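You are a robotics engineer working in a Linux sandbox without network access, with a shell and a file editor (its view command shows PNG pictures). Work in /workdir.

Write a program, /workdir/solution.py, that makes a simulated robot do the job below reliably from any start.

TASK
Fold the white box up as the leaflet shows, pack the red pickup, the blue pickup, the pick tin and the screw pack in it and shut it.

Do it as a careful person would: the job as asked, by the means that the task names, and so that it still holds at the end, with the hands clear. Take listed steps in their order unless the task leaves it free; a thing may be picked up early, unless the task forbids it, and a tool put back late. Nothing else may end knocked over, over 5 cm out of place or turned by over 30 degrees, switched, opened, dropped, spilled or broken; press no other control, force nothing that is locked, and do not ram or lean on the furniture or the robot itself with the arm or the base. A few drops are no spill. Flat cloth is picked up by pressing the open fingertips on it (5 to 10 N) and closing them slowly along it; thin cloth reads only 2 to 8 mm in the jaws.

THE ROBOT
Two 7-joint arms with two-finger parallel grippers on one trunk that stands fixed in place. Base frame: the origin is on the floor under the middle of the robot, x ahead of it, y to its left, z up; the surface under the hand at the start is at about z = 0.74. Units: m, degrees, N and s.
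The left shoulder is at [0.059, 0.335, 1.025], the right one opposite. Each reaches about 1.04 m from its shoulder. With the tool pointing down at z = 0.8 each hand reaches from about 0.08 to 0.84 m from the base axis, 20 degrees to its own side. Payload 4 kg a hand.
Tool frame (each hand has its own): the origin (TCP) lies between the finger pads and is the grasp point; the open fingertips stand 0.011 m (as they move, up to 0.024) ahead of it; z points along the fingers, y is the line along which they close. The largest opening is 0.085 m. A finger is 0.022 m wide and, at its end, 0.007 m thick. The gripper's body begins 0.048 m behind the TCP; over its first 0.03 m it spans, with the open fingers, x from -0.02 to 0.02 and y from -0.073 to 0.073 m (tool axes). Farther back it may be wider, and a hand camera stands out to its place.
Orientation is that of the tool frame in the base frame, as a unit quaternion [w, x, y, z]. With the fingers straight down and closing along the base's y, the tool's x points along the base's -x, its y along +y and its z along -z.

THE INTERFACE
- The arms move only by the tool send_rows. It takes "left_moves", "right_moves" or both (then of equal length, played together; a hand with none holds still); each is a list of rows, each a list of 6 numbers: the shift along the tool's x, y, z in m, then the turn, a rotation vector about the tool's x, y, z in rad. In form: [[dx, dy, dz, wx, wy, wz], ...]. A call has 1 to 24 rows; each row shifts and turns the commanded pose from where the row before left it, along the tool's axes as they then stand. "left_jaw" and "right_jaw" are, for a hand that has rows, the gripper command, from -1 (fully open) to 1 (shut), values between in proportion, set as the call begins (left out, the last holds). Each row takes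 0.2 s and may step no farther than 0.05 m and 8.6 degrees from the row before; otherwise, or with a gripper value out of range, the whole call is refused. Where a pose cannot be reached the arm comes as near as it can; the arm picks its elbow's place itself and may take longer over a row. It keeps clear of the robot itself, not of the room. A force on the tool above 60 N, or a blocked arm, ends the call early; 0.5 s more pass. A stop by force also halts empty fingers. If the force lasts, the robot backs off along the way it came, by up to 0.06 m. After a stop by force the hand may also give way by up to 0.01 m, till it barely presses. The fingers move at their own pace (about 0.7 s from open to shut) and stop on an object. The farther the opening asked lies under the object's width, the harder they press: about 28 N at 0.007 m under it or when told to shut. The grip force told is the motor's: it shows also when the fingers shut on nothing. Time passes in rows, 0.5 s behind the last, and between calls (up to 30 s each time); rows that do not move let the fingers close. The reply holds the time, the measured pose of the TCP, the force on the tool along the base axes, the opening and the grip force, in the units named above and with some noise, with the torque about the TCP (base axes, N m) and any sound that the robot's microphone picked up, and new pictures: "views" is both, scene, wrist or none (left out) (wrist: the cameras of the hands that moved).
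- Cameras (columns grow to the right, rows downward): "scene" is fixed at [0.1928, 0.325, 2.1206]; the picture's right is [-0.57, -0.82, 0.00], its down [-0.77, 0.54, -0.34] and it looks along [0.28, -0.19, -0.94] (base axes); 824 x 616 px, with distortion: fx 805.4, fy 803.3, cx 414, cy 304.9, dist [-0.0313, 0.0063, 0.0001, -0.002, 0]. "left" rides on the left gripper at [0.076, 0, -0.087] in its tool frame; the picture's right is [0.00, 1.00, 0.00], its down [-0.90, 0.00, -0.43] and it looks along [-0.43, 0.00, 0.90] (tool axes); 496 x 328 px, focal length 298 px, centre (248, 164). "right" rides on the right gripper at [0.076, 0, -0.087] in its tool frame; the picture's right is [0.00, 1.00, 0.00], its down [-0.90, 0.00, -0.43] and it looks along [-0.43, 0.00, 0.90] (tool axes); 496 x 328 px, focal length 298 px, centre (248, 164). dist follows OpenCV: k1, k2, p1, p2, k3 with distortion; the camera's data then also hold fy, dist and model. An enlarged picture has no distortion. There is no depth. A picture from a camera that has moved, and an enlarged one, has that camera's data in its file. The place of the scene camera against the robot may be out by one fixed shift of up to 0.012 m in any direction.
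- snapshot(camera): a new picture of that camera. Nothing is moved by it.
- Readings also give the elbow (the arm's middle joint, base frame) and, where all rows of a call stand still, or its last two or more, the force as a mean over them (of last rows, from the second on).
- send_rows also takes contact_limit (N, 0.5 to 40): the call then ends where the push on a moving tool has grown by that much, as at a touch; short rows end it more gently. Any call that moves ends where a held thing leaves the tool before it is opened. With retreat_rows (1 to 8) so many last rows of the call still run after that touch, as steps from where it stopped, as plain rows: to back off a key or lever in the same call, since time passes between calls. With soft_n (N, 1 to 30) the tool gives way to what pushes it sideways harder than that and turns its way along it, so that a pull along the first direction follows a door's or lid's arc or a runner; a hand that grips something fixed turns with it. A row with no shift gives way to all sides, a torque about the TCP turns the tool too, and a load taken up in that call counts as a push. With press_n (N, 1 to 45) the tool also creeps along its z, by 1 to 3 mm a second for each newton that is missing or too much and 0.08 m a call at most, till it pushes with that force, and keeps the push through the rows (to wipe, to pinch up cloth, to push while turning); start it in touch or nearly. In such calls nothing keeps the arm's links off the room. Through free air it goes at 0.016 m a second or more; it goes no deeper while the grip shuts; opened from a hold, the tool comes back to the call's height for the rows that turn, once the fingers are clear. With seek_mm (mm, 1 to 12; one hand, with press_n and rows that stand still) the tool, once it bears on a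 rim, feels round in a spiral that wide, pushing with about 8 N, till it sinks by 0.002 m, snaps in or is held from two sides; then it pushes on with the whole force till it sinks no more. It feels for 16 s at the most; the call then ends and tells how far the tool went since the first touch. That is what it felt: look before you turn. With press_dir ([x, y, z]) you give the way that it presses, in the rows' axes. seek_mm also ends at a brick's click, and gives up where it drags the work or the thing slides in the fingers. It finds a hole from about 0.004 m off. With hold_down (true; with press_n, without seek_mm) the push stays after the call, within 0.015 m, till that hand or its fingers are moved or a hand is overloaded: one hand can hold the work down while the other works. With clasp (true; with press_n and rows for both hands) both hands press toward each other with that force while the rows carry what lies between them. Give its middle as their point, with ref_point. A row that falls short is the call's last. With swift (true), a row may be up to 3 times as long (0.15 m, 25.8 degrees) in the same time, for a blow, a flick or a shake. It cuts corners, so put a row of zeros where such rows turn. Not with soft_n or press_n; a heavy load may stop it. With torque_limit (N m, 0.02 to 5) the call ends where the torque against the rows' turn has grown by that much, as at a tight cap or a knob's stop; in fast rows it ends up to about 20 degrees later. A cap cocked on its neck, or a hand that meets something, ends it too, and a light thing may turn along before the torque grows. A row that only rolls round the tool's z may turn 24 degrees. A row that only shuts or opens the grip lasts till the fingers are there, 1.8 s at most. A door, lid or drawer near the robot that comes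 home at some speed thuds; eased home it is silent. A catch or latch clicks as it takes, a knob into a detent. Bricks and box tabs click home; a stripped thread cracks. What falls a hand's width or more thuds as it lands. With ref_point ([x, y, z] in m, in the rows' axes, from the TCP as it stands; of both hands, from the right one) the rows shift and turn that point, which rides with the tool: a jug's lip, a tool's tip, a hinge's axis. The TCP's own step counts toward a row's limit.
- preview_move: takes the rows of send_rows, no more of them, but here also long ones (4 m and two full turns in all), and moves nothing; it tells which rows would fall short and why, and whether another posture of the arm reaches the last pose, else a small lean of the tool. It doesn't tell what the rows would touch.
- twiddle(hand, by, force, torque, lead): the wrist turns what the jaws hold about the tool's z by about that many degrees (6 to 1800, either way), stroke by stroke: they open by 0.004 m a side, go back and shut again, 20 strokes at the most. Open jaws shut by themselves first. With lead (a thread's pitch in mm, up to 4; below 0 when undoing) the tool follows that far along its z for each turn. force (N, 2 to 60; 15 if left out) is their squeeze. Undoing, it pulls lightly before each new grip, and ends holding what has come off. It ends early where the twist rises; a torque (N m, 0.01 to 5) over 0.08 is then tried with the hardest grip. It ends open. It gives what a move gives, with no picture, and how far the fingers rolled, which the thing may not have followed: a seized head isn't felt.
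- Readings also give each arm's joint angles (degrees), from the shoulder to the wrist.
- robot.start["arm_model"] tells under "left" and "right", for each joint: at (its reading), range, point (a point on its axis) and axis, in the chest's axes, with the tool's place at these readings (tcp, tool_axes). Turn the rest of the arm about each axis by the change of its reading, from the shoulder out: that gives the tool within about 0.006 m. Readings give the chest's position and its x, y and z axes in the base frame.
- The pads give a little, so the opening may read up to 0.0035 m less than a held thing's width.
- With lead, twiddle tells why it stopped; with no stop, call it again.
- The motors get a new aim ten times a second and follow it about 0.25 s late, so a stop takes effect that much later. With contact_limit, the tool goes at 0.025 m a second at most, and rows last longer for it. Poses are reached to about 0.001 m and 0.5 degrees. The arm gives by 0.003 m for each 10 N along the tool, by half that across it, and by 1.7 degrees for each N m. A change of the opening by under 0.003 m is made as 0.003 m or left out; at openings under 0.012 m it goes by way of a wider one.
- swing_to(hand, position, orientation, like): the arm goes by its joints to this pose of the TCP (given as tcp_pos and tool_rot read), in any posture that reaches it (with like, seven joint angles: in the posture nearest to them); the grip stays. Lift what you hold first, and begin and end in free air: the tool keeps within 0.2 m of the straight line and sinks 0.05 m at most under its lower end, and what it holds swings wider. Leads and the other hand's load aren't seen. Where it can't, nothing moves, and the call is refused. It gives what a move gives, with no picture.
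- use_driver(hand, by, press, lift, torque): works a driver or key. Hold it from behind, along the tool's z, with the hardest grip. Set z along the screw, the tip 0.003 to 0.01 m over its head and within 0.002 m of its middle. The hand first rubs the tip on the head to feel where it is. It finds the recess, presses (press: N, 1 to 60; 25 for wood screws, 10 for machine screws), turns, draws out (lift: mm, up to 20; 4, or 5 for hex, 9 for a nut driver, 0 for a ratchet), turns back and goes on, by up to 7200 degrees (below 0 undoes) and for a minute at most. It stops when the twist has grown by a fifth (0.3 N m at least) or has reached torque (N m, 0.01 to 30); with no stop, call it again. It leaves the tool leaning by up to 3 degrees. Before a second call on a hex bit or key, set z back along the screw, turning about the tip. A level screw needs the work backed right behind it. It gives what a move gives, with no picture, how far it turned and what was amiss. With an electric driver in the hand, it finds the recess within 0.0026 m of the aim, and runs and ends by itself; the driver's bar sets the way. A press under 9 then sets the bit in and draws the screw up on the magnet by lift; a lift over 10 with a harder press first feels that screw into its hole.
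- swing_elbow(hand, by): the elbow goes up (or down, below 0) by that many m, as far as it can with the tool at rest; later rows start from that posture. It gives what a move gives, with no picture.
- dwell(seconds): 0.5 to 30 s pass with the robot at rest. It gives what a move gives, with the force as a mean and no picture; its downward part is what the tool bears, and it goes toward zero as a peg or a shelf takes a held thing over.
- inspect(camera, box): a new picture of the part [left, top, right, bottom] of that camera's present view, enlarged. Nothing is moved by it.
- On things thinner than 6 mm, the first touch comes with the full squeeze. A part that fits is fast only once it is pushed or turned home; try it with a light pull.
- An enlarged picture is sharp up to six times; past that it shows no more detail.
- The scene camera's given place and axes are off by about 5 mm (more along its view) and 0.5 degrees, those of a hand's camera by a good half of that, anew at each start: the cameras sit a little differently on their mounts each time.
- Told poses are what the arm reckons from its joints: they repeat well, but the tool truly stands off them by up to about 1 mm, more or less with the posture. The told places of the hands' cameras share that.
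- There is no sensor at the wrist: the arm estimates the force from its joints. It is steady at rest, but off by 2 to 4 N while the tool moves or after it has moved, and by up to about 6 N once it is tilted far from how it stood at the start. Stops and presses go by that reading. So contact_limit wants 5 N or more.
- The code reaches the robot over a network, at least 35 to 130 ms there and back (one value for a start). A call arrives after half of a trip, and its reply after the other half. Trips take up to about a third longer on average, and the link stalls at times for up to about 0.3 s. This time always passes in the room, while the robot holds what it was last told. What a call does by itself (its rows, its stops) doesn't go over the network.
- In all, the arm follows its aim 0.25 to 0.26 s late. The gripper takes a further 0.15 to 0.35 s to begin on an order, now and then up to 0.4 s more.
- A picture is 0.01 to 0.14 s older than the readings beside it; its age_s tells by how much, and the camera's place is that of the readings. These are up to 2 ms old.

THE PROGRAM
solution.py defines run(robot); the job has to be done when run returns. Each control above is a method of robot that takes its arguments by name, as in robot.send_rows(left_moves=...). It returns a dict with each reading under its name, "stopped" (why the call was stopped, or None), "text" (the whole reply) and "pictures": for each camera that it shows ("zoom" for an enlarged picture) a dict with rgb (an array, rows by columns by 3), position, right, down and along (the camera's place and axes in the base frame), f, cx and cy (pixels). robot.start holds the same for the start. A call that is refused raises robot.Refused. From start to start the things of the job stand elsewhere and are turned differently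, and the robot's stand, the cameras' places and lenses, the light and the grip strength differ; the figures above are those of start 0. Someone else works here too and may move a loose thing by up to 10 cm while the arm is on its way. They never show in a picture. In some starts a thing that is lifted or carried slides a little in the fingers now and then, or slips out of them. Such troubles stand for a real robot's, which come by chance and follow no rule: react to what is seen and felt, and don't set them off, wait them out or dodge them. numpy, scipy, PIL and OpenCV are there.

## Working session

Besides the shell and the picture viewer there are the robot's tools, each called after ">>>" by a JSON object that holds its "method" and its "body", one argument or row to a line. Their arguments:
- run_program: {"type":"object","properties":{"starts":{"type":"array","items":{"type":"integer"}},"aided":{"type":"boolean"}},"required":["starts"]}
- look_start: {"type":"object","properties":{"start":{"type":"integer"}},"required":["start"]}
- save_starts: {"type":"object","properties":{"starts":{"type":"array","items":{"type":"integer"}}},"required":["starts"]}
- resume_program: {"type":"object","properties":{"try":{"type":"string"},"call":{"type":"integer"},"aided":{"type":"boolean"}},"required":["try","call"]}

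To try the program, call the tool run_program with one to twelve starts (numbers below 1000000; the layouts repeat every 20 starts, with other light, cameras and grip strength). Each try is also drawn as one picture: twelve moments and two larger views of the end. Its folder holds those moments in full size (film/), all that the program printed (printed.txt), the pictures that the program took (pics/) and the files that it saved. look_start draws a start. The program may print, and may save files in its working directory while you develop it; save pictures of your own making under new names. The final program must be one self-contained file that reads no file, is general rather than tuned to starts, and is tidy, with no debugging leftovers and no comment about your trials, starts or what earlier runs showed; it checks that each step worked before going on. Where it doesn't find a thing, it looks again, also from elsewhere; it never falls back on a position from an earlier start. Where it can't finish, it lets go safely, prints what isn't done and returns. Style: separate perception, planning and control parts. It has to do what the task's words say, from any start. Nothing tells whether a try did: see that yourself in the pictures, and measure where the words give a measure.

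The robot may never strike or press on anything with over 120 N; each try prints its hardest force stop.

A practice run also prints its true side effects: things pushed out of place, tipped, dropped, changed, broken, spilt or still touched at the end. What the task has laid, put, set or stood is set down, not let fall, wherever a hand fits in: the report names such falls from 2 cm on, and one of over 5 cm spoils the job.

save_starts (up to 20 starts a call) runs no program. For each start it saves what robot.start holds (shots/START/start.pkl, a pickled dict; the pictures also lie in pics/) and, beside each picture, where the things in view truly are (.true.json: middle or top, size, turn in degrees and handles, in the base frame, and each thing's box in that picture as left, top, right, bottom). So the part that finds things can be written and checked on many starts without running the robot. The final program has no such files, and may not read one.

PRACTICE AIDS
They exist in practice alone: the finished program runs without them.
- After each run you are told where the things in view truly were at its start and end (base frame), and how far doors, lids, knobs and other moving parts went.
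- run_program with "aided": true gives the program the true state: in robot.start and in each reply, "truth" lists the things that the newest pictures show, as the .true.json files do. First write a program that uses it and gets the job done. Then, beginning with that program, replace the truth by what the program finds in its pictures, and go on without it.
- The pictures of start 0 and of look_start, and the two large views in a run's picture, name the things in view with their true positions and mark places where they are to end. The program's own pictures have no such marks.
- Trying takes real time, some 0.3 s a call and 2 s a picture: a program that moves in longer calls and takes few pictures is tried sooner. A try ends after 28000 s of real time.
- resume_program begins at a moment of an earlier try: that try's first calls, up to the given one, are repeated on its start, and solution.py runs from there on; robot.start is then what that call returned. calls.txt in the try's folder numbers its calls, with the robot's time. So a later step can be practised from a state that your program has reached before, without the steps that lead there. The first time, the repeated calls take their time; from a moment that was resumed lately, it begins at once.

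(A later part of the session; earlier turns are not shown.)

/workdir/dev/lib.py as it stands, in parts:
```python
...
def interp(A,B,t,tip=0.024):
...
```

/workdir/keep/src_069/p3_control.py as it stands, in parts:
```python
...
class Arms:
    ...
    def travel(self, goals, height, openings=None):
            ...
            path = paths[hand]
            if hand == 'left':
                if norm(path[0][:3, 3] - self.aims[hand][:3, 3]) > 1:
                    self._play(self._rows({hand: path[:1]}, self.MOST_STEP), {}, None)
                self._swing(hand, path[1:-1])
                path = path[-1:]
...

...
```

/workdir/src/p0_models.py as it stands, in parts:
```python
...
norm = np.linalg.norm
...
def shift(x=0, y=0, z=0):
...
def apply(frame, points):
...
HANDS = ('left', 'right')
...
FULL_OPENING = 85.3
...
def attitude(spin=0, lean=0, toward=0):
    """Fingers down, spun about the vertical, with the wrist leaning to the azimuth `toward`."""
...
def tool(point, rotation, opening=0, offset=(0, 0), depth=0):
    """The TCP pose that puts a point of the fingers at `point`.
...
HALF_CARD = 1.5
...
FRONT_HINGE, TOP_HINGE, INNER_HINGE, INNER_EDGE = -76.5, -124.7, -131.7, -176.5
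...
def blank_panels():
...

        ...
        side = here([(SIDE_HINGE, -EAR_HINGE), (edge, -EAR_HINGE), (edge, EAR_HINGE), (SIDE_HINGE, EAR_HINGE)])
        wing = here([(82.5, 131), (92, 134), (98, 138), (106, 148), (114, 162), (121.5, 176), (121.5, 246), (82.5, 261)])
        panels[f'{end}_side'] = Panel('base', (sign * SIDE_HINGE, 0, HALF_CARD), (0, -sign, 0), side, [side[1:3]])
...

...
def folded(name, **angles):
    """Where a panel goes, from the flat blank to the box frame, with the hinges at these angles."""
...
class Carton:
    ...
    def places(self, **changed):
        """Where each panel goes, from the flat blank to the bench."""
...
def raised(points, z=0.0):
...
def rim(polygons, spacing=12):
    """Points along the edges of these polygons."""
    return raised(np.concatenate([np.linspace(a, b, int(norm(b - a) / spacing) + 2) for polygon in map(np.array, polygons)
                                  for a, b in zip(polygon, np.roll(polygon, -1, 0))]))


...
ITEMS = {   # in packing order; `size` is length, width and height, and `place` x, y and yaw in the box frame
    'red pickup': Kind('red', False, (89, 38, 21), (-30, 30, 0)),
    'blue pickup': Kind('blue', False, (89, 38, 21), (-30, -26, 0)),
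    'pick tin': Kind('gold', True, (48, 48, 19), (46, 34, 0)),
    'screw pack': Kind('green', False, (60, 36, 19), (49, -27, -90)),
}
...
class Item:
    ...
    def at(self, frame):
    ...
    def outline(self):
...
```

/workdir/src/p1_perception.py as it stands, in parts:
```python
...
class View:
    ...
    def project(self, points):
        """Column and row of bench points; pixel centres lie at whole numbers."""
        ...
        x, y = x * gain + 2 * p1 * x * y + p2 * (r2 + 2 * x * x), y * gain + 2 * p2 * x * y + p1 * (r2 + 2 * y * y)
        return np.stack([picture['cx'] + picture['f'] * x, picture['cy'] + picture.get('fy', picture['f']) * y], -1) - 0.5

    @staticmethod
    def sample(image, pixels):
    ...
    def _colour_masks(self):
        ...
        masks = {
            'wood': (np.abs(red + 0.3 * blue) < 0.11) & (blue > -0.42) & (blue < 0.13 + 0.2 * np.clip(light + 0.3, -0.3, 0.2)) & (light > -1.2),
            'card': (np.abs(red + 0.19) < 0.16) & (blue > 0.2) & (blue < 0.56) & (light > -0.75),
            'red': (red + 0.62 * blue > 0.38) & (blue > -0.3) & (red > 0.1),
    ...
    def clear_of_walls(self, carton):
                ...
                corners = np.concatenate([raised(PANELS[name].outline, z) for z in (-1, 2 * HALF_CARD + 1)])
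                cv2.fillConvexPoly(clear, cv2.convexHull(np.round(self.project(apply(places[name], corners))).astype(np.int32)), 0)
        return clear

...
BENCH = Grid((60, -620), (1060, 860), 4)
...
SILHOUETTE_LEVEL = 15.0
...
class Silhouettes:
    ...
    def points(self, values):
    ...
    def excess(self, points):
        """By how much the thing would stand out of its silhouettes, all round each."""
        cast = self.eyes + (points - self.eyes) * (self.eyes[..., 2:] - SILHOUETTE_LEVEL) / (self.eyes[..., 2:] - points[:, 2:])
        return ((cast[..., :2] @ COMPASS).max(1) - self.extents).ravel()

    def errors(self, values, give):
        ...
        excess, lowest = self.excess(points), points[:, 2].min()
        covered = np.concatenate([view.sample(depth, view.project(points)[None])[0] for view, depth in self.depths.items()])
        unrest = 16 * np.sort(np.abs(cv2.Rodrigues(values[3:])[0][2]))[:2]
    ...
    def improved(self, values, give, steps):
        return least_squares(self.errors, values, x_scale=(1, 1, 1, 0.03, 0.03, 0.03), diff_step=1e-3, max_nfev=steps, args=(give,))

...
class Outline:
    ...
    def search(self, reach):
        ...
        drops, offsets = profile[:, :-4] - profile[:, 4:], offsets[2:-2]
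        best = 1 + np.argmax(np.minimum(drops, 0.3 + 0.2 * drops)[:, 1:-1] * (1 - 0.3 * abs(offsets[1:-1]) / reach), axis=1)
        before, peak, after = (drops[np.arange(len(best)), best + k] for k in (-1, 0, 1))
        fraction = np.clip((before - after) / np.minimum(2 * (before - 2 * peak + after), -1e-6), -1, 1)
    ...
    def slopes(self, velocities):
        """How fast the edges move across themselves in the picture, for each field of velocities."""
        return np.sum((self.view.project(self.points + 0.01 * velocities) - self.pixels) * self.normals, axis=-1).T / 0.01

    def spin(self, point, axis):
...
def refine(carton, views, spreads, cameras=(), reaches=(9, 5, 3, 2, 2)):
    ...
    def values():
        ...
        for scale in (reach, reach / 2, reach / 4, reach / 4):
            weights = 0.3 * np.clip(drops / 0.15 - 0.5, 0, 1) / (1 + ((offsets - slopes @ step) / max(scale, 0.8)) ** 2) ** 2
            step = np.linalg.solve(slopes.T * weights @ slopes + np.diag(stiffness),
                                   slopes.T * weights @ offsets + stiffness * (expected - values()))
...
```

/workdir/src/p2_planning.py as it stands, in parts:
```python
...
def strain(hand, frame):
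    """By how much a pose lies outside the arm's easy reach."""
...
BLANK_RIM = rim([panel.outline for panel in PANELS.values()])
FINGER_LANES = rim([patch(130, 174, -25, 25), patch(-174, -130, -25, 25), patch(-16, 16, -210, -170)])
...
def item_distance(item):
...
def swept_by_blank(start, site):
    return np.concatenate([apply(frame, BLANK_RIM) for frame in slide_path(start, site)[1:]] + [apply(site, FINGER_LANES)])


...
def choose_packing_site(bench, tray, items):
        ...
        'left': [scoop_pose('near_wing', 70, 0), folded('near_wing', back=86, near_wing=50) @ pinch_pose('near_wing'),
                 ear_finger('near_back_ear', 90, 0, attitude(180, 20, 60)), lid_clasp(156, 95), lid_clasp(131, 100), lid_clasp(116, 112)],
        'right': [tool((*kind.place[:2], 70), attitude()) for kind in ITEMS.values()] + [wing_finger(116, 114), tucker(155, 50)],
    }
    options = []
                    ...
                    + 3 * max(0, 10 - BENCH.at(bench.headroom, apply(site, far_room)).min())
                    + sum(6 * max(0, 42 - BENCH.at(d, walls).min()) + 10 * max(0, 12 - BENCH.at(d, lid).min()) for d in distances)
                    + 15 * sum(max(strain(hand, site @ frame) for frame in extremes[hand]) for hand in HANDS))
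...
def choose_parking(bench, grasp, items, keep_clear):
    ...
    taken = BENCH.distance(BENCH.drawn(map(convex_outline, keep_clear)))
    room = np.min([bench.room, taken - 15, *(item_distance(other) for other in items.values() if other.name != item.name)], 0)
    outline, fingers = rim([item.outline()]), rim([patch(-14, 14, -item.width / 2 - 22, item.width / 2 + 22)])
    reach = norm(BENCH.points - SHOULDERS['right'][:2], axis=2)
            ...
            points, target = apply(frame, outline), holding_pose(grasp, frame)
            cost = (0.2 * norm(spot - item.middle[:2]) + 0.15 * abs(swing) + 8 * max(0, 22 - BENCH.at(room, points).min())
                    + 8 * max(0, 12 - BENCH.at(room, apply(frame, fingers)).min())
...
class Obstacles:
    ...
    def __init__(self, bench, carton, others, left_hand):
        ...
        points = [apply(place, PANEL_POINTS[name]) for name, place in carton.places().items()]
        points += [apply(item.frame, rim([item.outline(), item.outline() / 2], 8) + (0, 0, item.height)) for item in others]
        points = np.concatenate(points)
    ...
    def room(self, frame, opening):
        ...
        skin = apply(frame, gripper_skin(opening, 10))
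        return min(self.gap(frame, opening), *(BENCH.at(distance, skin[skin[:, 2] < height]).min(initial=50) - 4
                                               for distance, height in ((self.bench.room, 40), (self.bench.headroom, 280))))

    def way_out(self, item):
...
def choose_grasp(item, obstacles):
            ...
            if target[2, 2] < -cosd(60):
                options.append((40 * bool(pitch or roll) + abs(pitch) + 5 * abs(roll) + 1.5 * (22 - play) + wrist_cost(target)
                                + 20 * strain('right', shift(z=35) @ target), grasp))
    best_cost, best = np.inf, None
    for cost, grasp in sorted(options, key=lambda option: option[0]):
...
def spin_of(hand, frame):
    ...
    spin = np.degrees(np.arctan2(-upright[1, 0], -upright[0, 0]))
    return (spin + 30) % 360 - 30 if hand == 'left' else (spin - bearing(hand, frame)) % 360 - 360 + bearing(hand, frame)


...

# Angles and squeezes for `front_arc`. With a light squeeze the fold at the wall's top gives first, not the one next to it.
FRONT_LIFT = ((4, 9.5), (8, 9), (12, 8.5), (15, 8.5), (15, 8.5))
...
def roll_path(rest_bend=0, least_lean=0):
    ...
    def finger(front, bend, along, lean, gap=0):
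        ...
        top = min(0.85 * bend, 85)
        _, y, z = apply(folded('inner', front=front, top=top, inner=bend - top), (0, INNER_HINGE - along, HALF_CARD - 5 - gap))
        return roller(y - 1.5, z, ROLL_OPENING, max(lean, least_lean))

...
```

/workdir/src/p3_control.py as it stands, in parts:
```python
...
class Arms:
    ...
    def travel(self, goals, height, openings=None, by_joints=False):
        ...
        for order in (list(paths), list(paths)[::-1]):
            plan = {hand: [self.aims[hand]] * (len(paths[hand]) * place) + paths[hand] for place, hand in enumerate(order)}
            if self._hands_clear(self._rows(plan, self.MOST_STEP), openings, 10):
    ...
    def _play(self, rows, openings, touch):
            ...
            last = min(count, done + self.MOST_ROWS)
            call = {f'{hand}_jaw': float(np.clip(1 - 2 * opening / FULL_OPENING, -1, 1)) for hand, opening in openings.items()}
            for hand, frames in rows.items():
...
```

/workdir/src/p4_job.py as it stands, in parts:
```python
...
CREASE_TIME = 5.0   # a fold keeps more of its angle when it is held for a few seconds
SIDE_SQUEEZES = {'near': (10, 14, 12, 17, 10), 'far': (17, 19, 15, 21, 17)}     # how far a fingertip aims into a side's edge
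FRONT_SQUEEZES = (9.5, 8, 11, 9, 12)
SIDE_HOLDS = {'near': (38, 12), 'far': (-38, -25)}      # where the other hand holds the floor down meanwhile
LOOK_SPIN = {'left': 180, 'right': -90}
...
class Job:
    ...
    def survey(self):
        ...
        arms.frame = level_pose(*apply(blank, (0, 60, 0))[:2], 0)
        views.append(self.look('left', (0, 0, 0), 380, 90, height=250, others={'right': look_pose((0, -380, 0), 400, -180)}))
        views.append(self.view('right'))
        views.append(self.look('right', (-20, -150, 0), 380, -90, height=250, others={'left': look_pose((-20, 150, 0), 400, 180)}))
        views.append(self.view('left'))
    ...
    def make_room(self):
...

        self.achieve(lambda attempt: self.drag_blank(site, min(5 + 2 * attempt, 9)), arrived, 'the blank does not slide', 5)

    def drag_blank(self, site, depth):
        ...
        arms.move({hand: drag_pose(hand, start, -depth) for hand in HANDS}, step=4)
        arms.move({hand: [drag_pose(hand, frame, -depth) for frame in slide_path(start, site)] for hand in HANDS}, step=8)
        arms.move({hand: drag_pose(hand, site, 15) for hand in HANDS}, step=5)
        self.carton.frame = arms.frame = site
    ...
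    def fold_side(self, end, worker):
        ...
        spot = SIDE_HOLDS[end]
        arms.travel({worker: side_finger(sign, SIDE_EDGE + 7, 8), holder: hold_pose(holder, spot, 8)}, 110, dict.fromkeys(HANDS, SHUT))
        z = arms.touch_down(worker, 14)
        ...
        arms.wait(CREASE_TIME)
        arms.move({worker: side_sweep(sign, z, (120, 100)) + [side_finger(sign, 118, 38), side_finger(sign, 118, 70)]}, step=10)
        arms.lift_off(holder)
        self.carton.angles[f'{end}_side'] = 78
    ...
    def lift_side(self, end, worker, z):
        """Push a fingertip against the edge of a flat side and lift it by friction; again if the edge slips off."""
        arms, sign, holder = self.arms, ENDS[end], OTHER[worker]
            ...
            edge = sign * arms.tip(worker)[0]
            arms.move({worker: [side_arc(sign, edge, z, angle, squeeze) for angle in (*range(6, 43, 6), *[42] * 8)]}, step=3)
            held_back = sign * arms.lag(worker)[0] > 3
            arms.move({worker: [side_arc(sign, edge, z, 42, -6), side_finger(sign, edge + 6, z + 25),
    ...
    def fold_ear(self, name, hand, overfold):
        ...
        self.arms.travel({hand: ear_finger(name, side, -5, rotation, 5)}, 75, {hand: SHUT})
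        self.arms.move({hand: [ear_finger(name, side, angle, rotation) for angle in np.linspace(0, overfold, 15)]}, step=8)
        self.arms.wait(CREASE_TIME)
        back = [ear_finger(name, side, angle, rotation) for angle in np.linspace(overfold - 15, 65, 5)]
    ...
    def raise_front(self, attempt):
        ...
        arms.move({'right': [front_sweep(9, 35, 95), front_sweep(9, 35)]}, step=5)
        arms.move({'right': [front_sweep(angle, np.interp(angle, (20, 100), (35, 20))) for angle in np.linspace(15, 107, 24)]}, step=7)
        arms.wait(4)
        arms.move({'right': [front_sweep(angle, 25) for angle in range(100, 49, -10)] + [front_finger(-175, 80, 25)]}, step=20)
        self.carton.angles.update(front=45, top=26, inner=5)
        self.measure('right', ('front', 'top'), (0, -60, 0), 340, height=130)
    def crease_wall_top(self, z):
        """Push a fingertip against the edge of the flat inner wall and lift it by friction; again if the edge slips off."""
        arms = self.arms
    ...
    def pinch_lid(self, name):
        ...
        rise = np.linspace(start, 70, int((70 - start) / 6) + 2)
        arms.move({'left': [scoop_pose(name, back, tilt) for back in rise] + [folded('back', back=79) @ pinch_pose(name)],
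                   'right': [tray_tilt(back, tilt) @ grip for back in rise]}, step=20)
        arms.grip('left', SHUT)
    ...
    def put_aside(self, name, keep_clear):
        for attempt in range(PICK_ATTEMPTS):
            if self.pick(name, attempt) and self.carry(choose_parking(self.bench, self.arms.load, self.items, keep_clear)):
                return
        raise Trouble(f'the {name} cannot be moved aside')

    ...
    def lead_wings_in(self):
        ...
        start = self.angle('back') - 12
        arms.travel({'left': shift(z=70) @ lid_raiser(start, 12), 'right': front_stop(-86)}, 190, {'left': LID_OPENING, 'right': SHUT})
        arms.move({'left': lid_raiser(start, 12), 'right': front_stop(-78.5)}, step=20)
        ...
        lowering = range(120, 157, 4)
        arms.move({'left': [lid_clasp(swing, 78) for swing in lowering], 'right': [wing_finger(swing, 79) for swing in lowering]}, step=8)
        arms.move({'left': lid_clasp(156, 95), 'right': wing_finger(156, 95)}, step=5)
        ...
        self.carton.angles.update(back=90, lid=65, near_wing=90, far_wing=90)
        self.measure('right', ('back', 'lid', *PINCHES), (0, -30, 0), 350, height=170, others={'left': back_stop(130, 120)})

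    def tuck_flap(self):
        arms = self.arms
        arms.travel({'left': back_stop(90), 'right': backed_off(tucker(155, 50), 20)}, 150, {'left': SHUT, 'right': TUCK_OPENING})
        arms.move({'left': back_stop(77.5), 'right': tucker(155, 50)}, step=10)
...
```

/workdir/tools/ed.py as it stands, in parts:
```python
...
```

```bash
cd /workdir && cat > /tmp/wrap.py <<'EOF'
exec(open('tools/ed.py').read())
def brk(p, a, b, indent):
    """break the line between a and b"""
    sub(p, a + ' ' + b, a + '\n' + ' ' * indent + b)
brk(M, "(106, 148), (114, 162),", "(121.5, 176)", 21)
sub(M, """    return raised(np.concatenate([np.linspace(a, b, int(norm(b - a) / spacing) + 2) for polygon in map(np.array, polygons)
                                  for a, b in zip(polygon, np.roll(polygon, -1, 0))]))
""", """    edges = [edge for polygon in map(np.array, polygons) for edge in zip(polygon, np.roll(polygon, -1, 0))]
    return raised(np.concatenate([np.linspace(a, b, int(norm(b - a) / spacing) + 2) for a, b in edges]))
""")
sub(V, """        return np.stack([picture['cx'] + picture['f'] * x, picture['cy'] + picture.get('fy', picture['f']) * y], -1) - 0.5
""", """        fx, fy = picture['f'], picture.get('fy', picture['f'])
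        return np.stack([picture['cx'] + fx * x, picture['cy'] + fy * y], -1) - 0.5
""")
sub(V, """            'wood': (np.abs(red + 0.3 * blue) < 0.11) & (blue > -0.42) & (blue < 0.13 + 0.2 * np.clip(light + 0.3, -0.3, 0.2)) & (light > -1.2),
""", """            'wood': ((np.abs(red + 0.3 * blue) < 0.11) & (light > -1.2)
                     & (blue > -0.42) & (blue < 0.13 + 0.2 * np.clip(light + 0.3, -0.3, 0.2))),
""")
sub(V, """                cv2.fillConvexPoly(clear, cv2.convexHull(np.round(self.project(apply(places[name], corners))).astype(np.int32)), 0)
""", """                pixels = np.round(self.project(apply(places[name], corners))).astype(np.int32)
                cv2.fillConvexPoly(clear, cv2.convexHull(pixels), 0)
""")
sub(V, """        cast = self.eyes + (points - self.eyes) * (self.eyes[..., 2:] - SILHOUETTE_LEVEL) / (self.eyes[..., 2:] - points[:, 2:])
""", """        heights = self.eyes[..., 2:]
        cast = self.eyes + (points - self.eyes) * (heights - SILHOUETTE_LEVEL) / (heights - points[:, 2:])
""")
brk(V, "view.sample(depth, view.project(points)[None])[0]", "for view, depth in self.depths.items()", 34)
brk(V, "x_scale=(1, 1, 1, 0.03, 0.03, 0.03),", "diff_step=1e-3", 29)
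sub(V, """        best = 1 + np.argmax(np.minimum(drops, 0.3 + 0.2 * drops)[:, 1:-1] * (1 - 0.3 * abs(offsets[1:-1]) / reach), axis=1)
""", """        nearness = 1 - 0.3 * abs(offsets[1:-1]) / reach
        best = 1 + np.argmax(np.minimum(drops, 0.3 + 0.2 * drops)[:, 1:-1] * nearness, axis=1)
""")
sub(V, """        return np.sum((self.view.project(self.points + 0.01 * velocities) - self.pixels) * self.normals, axis=-1).T / 0.01
""", """        moved = self.view.project(self.points + 0.01 * velocities) - self.pixels
        return np.sum(moved * self.normals, axis=-1).T / 0.01
""")
sub(V, """            weights = 0.3 * np.clip(drops / 0.15 - 0.5, 0, 1) / (1 + ((offsets - slopes @ step) / max(scale, 0.8)) ** 2) ** 2
""", """            misfit = (offsets - slopes @ step) / max(scale, 0.8)
            weights = 0.3 * np.clip(drops / 0.15 - 0.5, 0, 1) / (1 + misfit ** 2) ** 2
""")
sub(P, """    return np.concatenate([apply(frame, BLANK_RIM) for frame in slide_path(start, site)[1:]] + [apply(site, FINGER_LANES)])
""", """    rims = [apply(frame, BLANK_RIM) for frame in slide_path(start, site)[1:]]
    return np.concatenate(rims + [apply(site, FINGER_LANES)])
""")
brk(P, "ear_finger('near_back_ear', 90, 0, attitude(180, 20, 60)),", "lid_clasp(156, 95)", 17)
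sub(P, """        'right': [tool((*kind.place[:2], 70), attitude()) for kind in ITEMS.values()] + [wing_finger(116, 114), tucker(155, 50)],
""", """        'right': [*(tool((*kind.place[:2], 70), attitude()) for kind in ITEMS.values()),
                  wing_finger(116, 114), tucker(155, 50)],
""")
brk(P, "sum(6 * max(0, 42 - BENCH.at(d, walls).min()) + 10 * max(0, 12 - BENCH.at(d, lid).min())", "for d in distances)", 26)
sub(P, """    room = np.min([bench.room, taken - 15, *(item_distance(other) for other in items.values() if other.name != item.name)], 0)
""", """    others = [item_distance(other) for other in items.values() if other.name != item.name]
    room = np.min([bench.room, taken - 15, *others], 0)
""")
brk(P, "0.15 * abs(swing)", "+ 8 * max(0, 22 - BENCH.at(room, points).min())", 20)
brk(P, "rim([item.outline(), item.outline() / 2], 8) + (0, 0, item.height))", "for item in others]", 19)
sub(P, """        return min(self.gap(frame, opening), *(BENCH.at(distance, skin[skin[:, 2] < height]).min(initial=50) - 4
                                               for distance, height in ((self.bench.room, 40), (self.bench.headroom, 280))))
""", """        clearances = [BENCH.at(distance, skin[skin[:, 2] < height]).min(initial=50) - 4
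                      for distance, height in ((self.bench.room, 40), (self.bench.headroom, 280))]
        return min(self.gap(frame, opening), *clearances)
""")
sub(P, """                options.append((40 * bool(pitch or roll) + abs(pitch) + 5 * abs(roll) + 1.5 * (22 - play) + wrist_cost(target)
                                + 20 * strain('right', shift(z=35) @ target), grasp))
""", """                options.append((40 * bool(pitch or roll) + abs(pitch) + 5 * abs(roll) + 1.5 * (22 - play)
                                + wrist_cost(target) + 20 * strain('right', shift(z=35) @ target), grasp))
""")
sub(P, """    return (spin + 30) % 360 - 30 if hand == 'left' else (spin - bearing(hand, frame)) % 360 - 360 + bearing(hand, frame)
""", """    if hand == 'left':
        return (spin + 30) % 360 - 30
    return (spin - bearing(hand, frame)) % 360 - 360 + bearing(hand, frame)
""")
sub(P, "# Angles and squeezes for `front_arc`. With a light squeeze the fold at the wall's top gives first, not the one next to it.",
       "# Angles and squeezes for `front_arc`. Under a light squeeze the fold at the wall's top gives before its neighbour.")
sub(P, """        _, y, z = apply(folded('inner', front=front, top=top, inner=bend - top), (0, INNER_HINGE - along, HALF_CARD - 5 - gap))
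""", """        inner_wall = folded('inner', front=front, top=top, inner=bend - top)
        _, y, z = apply(inner_wall, (0, INNER_HINGE - along, HALF_CARD - 5 - gap))
""")
brk(C, "+ paths[hand]", "for place, hand in enumerate(order)}", 20)
brk(C, "float(np.clip(1 - 2 * opening / FULL_OPENING, -1, 1))", "for hand, opening in openings.items()}", 20)

sub(J, """SIDE_SQUEEZES = {'near': (10, 14, 12, 17, 10), 'far': (17, 19, 15, 21, 17)}     # how far a fingertip aims into a side's edge
FRONT_SQUEEZES = (9.5, 8, 11, 9, 12)
""", """FRONT_SQUEEZES = (9.5, 8, 11, 9, 12)                    # how far a fingertip aims into an edge that it is to lift
SIDE_SQUEEZES = {'near': (10, 14, 12, 17, 10), 'far': (17, 19, 15, 21, 17)}
""")
brk(J, "self.look('left', (0, 0, 0), 380, 90, height=250,", "others=", 31)
brk(J, "self.look('right', (-20, -150, 0), 380, -90, height=250,", "others=", 31)
brk(J, "self.drag_blank(site, min(5 + 2 * attempt, 9)),", "arrived, 'the blank", 21)
sub(J, """        arms.move({hand: [drag_pose(hand, frame, -depth) for frame in slide_path(start, site)] for hand in HANDS}, step=8)
""", """        path = slide_path(start, site)
        arms.move({hand: [drag_pose(hand, frame, -depth) for frame in path] for hand in HANDS}, step=8)
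""")
brk(J, "holder: hold_pose(holder, spot, 8)},", "110, dict.fromkeys", 20)
sub(J, """        arms.move({worker: side_sweep(sign, z, (120, 100)) + [side_finger(sign, 118, 38), side_finger(sign, 118, 70)]}, step=10)
""", """        away = [side_finger(sign, 118, 38), side_finger(sign, 118, 70)]
        arms.move({worker: side_sweep(sign, z, (120, 100)) + away}, step=10)
""")
sub(J, """            arms.move({worker: [side_arc(sign, edge, z, angle, squeeze) for angle in (*range(6, 43, 6), *[42] * 8)]}, step=3)
""", """            rise = (*range(6, 43, 6), *[42] * 8)
            arms.move({worker: [side_arc(sign, edge, z, angle, squeeze) for angle in rise]}, step=3)
""")
sub(J, """        self.arms.move({hand: [ear_finger(name, side, angle, rotation) for angle in np.linspace(0, overfold, 15)]}, step=8)
""", """        forth = [ear_finger(name, side, angle, rotation) for angle in np.linspace(0, overfold, 15)]
        self.arms.move({hand: forth}, step=8)
""")
sub(J, """        arms.move({'right': [front_sweep(angle, np.interp(angle, (20, 100), (35, 20))) for angle in np.linspace(15, 107, 24)]}, step=7)
        arms.wait(4)
        arms.move({'right': [front_sweep(angle, 25) for angle in range(100, 49, -10)] + [front_finger(-175, 80, 25)]}, step=20)
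""", """        forth = [front_sweep(angle, np.interp(angle, (20, 100), (35, 20))) for angle in np.linspace(15, 107, 24)]
        arms.move({'right': forth}, step=7)
        arms.wait(4)
        back = [front_sweep(angle, 25) for angle in range(100, 49, -10)]
        arms.move({'right': back + [front_finger(-175, 80, 25)]}, step=20)
""")
sub(J, '"""Push a fingertip against the edge of the flat inner wall and lift it by friction; again if the edge slips off."""',
       '"""Push a fingertip against the edge of the flat inner wall and lift it by friction; again if it slips."""')
sub(J, '"""Push a fingertip against the edge of a flat side and lift it by friction; again if the edge slips off."""',
       '"""Push a fingertip against the edge of a flat side and lift it by friction; again if it slips."""')
sub(J, """        arms.move({'left': [scoop_pose(name, back, tilt) for back in rise] + [folded('back', back=79) @ pinch_pose(name)],
""", """        upright = folded('back', back=79) @ pinch_pose(name)
        arms.move({'left': [scoop_pose(name, back, tilt) for back in rise] + [upright],
""")
sub(J, """            if self.pick(name, attempt) and self.carry(choose_parking(self.bench, self.arms.load, self.items, keep_clear)):
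                return
""", """            if self.pick(name, attempt):
                if self.carry(choose_parking(self.bench, self.arms.load, self.items, keep_clear)):
                    return
""")
brk(J, "'right': front_stop(-86)},", "190, {'left': LID_OPENING", 20)
brk(J, "[lid_clasp(swing, 78) for swing in lowering],", "'right': [wing_finger", 19)
brk(J, "(0, -30, 0), 350,", "height=170", 21)
brk(J, "backed_off(tucker(155, 50), 20)},", "150, {'left': SHUT", 20)
EOF
python3 /tmp/wrap.py && awk 'length>120{print FILENAME":"FNR": "$0}' src/p*.py; ./mk final; python3 tools/audit.py; diff -r keep/src_095pre src | grep '^>' | head -120; grep -n "def choose_parking" -A22 src/p2_planning.py; grep -n "def rim" -A6 src/p0_models.py
```

```text
>         wing = here([(82.5, 131), (92, 134), (98, 138), (106, 148), (114, 162),
>                      (121.5, 176), (121.5, 246), (82.5, 261)])
>     edges = [edge for polygon in map(np.array, polygons) for edge in zip(polygon, np.roll(polygon, -1, 0))]
>     return raised(np.concatenate([np.linspace(a, b, int(norm(b - a) / spacing) + 2) for a, b in edges]))
>         fx, fy = picture['f'], picture.get('fy', picture['f'])
>         return np.stack([picture['cx'] + fx * x, picture['cy'] + fy * y], -1) - 0.5
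>             'wood': ((np.abs(red + 0.3 * blue) < 0.11) & (light > -1.2)
>                      & (blue > -0.42) & (blue < 0.13 + 0.2 * np.clip(light + 0.3, -0.3, 0.2))),
>                 pixels = np.round(self.project(apply(places[name], corners))).astype(np.int32)
>                 cv2.fillConvexPoly(clear, cv2.convexHull(pixels), 0)
>         heights = self.eyes[..., 2:]
>         cast = self.eyes + (points - self.eyes) * (heights - SILHOUETTE_LEVEL) / (heights - points[:, 2:])
>         covered = np.concatenate([view.sample(depth, view.project(points)[None])[0]
>                                   for view, depth in self.depths.items()])
>         return least_squares(self.errors, values, x_scale=(1, 1, 1, 0.03, 0.03, 0.03),
>                              diff_step=1e-3, max_nfev=steps, args=(give,))
>         nearness = 1 - 0.3 * abs(offsets[1:-1]) / reach
>         best = 1 + np.argmax(np.minimum(drops, 0.3 + 0.2 * drops)[:, 1:-1] * nearness, axis=1)
>         moved = self.view.project(self.points + 0.01 * velocities) - self.pixels
>         return np.sum(moved * self.normals, axis=-1).T / 0.01
>             misfit = (offsets - slopes @ step) / max(scale, 0.8)
>             weights = 0.3 * np.clip(drops / 0.15 - 0.5, 0, 1) / (1 + misfit ** 2) ** 2
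>     rims = [apply(frame, BLANK_RIM) for frame in slide_path(start, site)[1:]]
>     return np.concatenate(rims + [apply(site, FINGER_LANES)])
>                  ear_finger('near_back_ear', 90, 0, attitude(180, 20, 60)),
>                  lid_clasp(156, 95), lid_clasp(131, 100), lid_clasp(116, 112)],
>         'right': [*(tool((*kind.place[:2], 70), attitude()) for kind in ITEMS.values()),
>                   wing_finger(116, 114), tucker(155, 50)],
>                     + sum(6 * max(0, 42 - BENCH.at(d, walls).min()) + 10 * max(0, 12 - BENCH.at(d, lid).min())
>                           for d in distances)
>     others = [item_distance(other) for other in items.values() if other.name != item.name]
>     room = np.min([bench.room, taken - 15, *others], 0)
>             cost = (0.2 * norm(spot - item.middle[:2]) + 0.15 * abs(swing)
>                     + 8 * max(0, 22 - BENCH.at(room, points).min())
>         points += [apply(item.frame, rim([item.outline(), item.outline() / 2], 8) + (0, 0, item.height))
>                    for item in others]
>         clearances = [BENCH.at(distance, skin[skin[:, 2] < height]).min(initial=50) - 4
>                       for distance, height in ((self.bench.room, 40), (self.bench.headroom, 280))]
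>         return min(self.gap(frame, opening), *clearances)
>                 options.append((40 * bool(pitch or roll) + abs(pitch) + 5 * abs(roll) + 1.5 * (22 - play)
>                                 + wrist_cost(target) + 20 * strain('right', shift(z=35) @ target), grasp))
>     if hand == 'left':
>         return (spin + 30) % 360 - 30
>     return (spin - bearing(hand, frame)) % 360 - 360 + bearing(hand, frame)
> # Angles and squeezes for `front_arc`. Under a light squeeze the fold at the wall's top gives before its neighbour.
>         inner_wall = folded('inner', front=front, top=top, inner=bend - top)
>         _, y, z = apply(inner_wall, (0, INNER_HINGE - along, HALF_CARD - 5 - gap))
>             plan = {hand: [self.aims[hand]] * (len(paths[hand]) * place) + paths[hand]
>                     for place, hand in enumerate(order)}
>             call = {f'{hand}_jaw': float(np.clip(1 - 2 * opening / FULL_OPENING, -1, 1))
>                     for hand, opening in openings.items()}
> FRONT_SQUEEZES = (9.5, 8, 11, 9, 12)                    # how far a fingertip aims into an edge that it is to lift
> SIDE_SQUEEZES = {'near': (10, 14, 12, 17, 10), 'far': (17, 19, 15, 21, 17)}
>         views.append(self.look('left', (0, 0, 0), 380, 90, height=250,
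>                                others={'right': look_pose((0, -380, 0), 400, -180)}))
>         views.append(self.look('right', (-20, -150, 0), 380, -90, height=250,
>                                others={'left': look_pose((-20, 150, 0), 400, 180)}))
>         self.achieve(lambda attempt: self.drag_blank(site, min(5 + 2 * attempt, 9)),
>                      arrived, 'the blank does not slide', 5)
>         path = slide_path(start, site)
>         arms.move({hand: [drag_pose(hand, frame, -depth) for frame in path] for hand in HANDS}, step=8)
>         arms.travel({worker: side_finger(sign, SIDE_EDGE + 7, 8), holder: hold_pose(holder, spot, 8)},
>                     110, dict.fromkeys(HANDS, SHUT))
>         away = [side_finger(sign, 118, 38), side_finger(sign, 118, 70)]
>         arms.move({worker: side_sweep(sign, z, (120, 100)) + away}, step=10)
>         """Push a fingertip against the edge of a flat side and lift it by friction; again if it slips."""
>             rise = (*range(6, 43, 6), *[42] * 8)
>             arms.move({worker: [side_arc(sign, edge, z, angle, squeeze) for angle in rise]}, step=3)
>         forth = [ear_finger(name, side, angle, rotation) for angle in np.linspace(0, overfold, 15)]
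>         self.arms.move({hand: forth}, step=8)
>         forth = [front_sweep(angle, np.interp(angle, (20, 100), (35, 20))) for angle in np.linspace(15, 107, 24)]
>         arms.move({'right': forth}, step=7)
>         back = [front_sweep(angle, 25) for angle in range(100, 49, -10)]
>         arms.move({'right': back + [front_finger(-175, 80, 25)]}, step=20)
>         """Push a fingertip against the edge of the flat inner wall and lift it by friction; again if it slips."""
>         upright = folded('back', back=79) @ pinch_pose(name)
>         arms.move({'left': [scoop_pose(name, back, tilt) for back in rise] + [upright],
>             if self.pick(name, attempt):
>                 if self.carry(choose_parking(self.bench, self.arms.load, self.items, keep_clear)):
>                     return
>         arms.travel({'left': shift(z=70) @ lid_raiser(start, 12), 'right': front_stop(-86)},
>                     190, {'left': LID_OPENING, 'right': SHUT})
>         arms.move({'left': [lid_clasp(swing, 78) for swing in lowering],
>                    'right': [wing_finger(swing, 79) for swing in lowering]}, step=8)
>         self.measure('right', ('back', 'lid', *PINCHES), (0, -30, 0), 350,
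>                      height=170, others={'left': back_stop(130, 120)})
>         arms.travel({'left': back_stop(90), 'right': backed_off(tucker(155, 50), 20)},
>                     150, {'left': SHUT, 'right': TUCK_OPENING})
143:def choose_parking(bench, grasp, items, keep_clear):
144-    """A free spot for a held thing, near where it was, where the right hand can take it again upright."""
145-    item = grasp.item
146-    taken = BENCH.distance(BENCH.drawn(map(convex_outline, keep_clear)))
147-    others = [item_distance(other) for other in items.values() if other.name != item.name]
148-    room = np.min([bench.room, taken - 15, *others], 0)
149-    outline, fingers = rim([item.outline()]), rim([patch(-14, 14, -item.width / 2 - 22, item.width / 2 + 22)])
150-    reach = norm(BENCH.points - SHOULDERS['right'][:2], axis=2)
151-    usable = (reach > 300) & (reach < 680) & (BENCH.points[..., 0] > bench.front + 50) & (room > 28)
152-    options = []
153-    for spot in BENCH.points[::3, ::3][usable[::3, ::3]]:
154-        for swing in (0, -30, 30, -60, 60, -90, 90):
155-            frame = level_pose(*spot, yaw_of(item.frame) + swing)
156-            points, target = apply(frame, outline), holding_pose(grasp, frame)
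157-            cost = (0.2 * norm(spot - item.middle[:2]) + 0.15 * abs(swing)
158-                    + 8 * max(0, 22 - BENCH.at(room, points).min())
159-                    + 8 * max(0, 12 - BENCH.at(room, apply(frame, fingers)).min())
160-                    + 2 * max(0, 70 - BENCH.at(bench.headroom, points).min())
161-                    + 10 * strain('right', shift(z=40) @ target) + wrist_cost(target))
162-            options.append((cost, frame))
163-    if not options:
164-        raise Trouble(f'there is no free spot for the {item.name}')
165-    return min(options, key=lambda option: option[0])[1]
241:def rim(polygons, spacing=12):
242-    """Points along the edges of these polygons."""
243-    edges = [edge for polygon in map(np.array, polygons) for edge in zip(polygon, np.roll(polygon, -1, 0))]
244-    return raised(np.concatenate([np.linspace(a, b, int(norm(b - a) / spacing) + 2) for a, b in edges]))
245-
246-
247-Kind = namedtuple('Kind', 'colour round size place')
```

```bash
cd /workdir && grep -n "inner_wall\b\|misfit\|nearness\|\bheights\b\|\bclearances\b" src/p*.py; grep -n "pixels = np.round" -B12 -A3 src/p1_perception.py; cp -r src keep/src_095; cp solution.py keep/solution_095.py; md5sum solution.py
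```

```text
src/p1_perception.py:194:    """A block of one colour stands where its outlines at the heights of its top and its foot overlap."""
src/p1_perception.py:254:        heights = self.eyes[..., 2:]
src/p1_perception.py:255:        cast = self.eyes + (points - self.eyes) * (heights - SILHOUETTE_LEVEL) / (heights - points[:, 2:])
src/p1_perception.py:420:        nearness = 1 - 0.3 * abs(offsets[1:-1]) / reach
src/p1_perception.py:421:        best = 1 + np.argmax(np.minimum(drops, 0.3 + 0.2 * drops)[:, 1:-1] * nearness, axis=1)
src/p1_perception.py:470:            misfit = (offsets - slopes @ step) / max(scale, 0.8)
src/p1_perception.py:471:            weights = 0.3 * np.clip(drops / 0.15 - 0.5, 0, 1) / (1 + misfit ** 2) ** 2
src/p2_planning.py:194:        clearances = [BENCH.at(distance, skin[skin[:, 2] < height]).min(initial=50) - 4
src/p2_planning.py:196:        return min(self.gap(frame, opening), *clearances)
src/p2_planning.py:429:        inner_wall = folded('inner', front=front, top=top, inner=bend - top)
src/p2_planning.py:430:        _, y, z = apply(inner_wall, (0, INNER_HINGE - along, HALF_CARD - 5 - gap))
src/p4_job.py:273:        self.achieve(self.lock_inner_wall, self.tabs_clicked, 'the tabs do not click home')
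src/p4_job.py:313:    def lock_inner_wall(self, attempt):
91-                points = points[apply(to_eye, points)[:, 2] > 25]
92-                if len(points) > 2:
93-                    cv2.fillConvexPoly(clear, cv2.convexHull(np.round(self.project(points)).astype(np.int32)), 0)
94-        clear[[0, -1]] = clear[:, [0, -1]] = 0
95-        return clear
96-
97-    def clear_of_walls(self, carton):
98-        """Where neither a gripper nor a wall of the tray can hide anything."""
99-        clear, places = self.clear.copy(), carton.places()
100-        for name in TRAY_WALLS:
101-            if carton.angles[name] > 45:
102-                corners = np.concatenate([raised(PANELS[name].outline, z) for z in (-1, 2 * HALF_CARD + 1)])
103:                pixels = np.round(self.project(apply(places[name], corners))).astype(np.int32)
104-                cv2.fillConvexPoly(clear, cv2.convexHull(pixels), 0)
105-        return clear
106-
f094067060fe45357dfdb06bbc4cb1d9  solution.py
```

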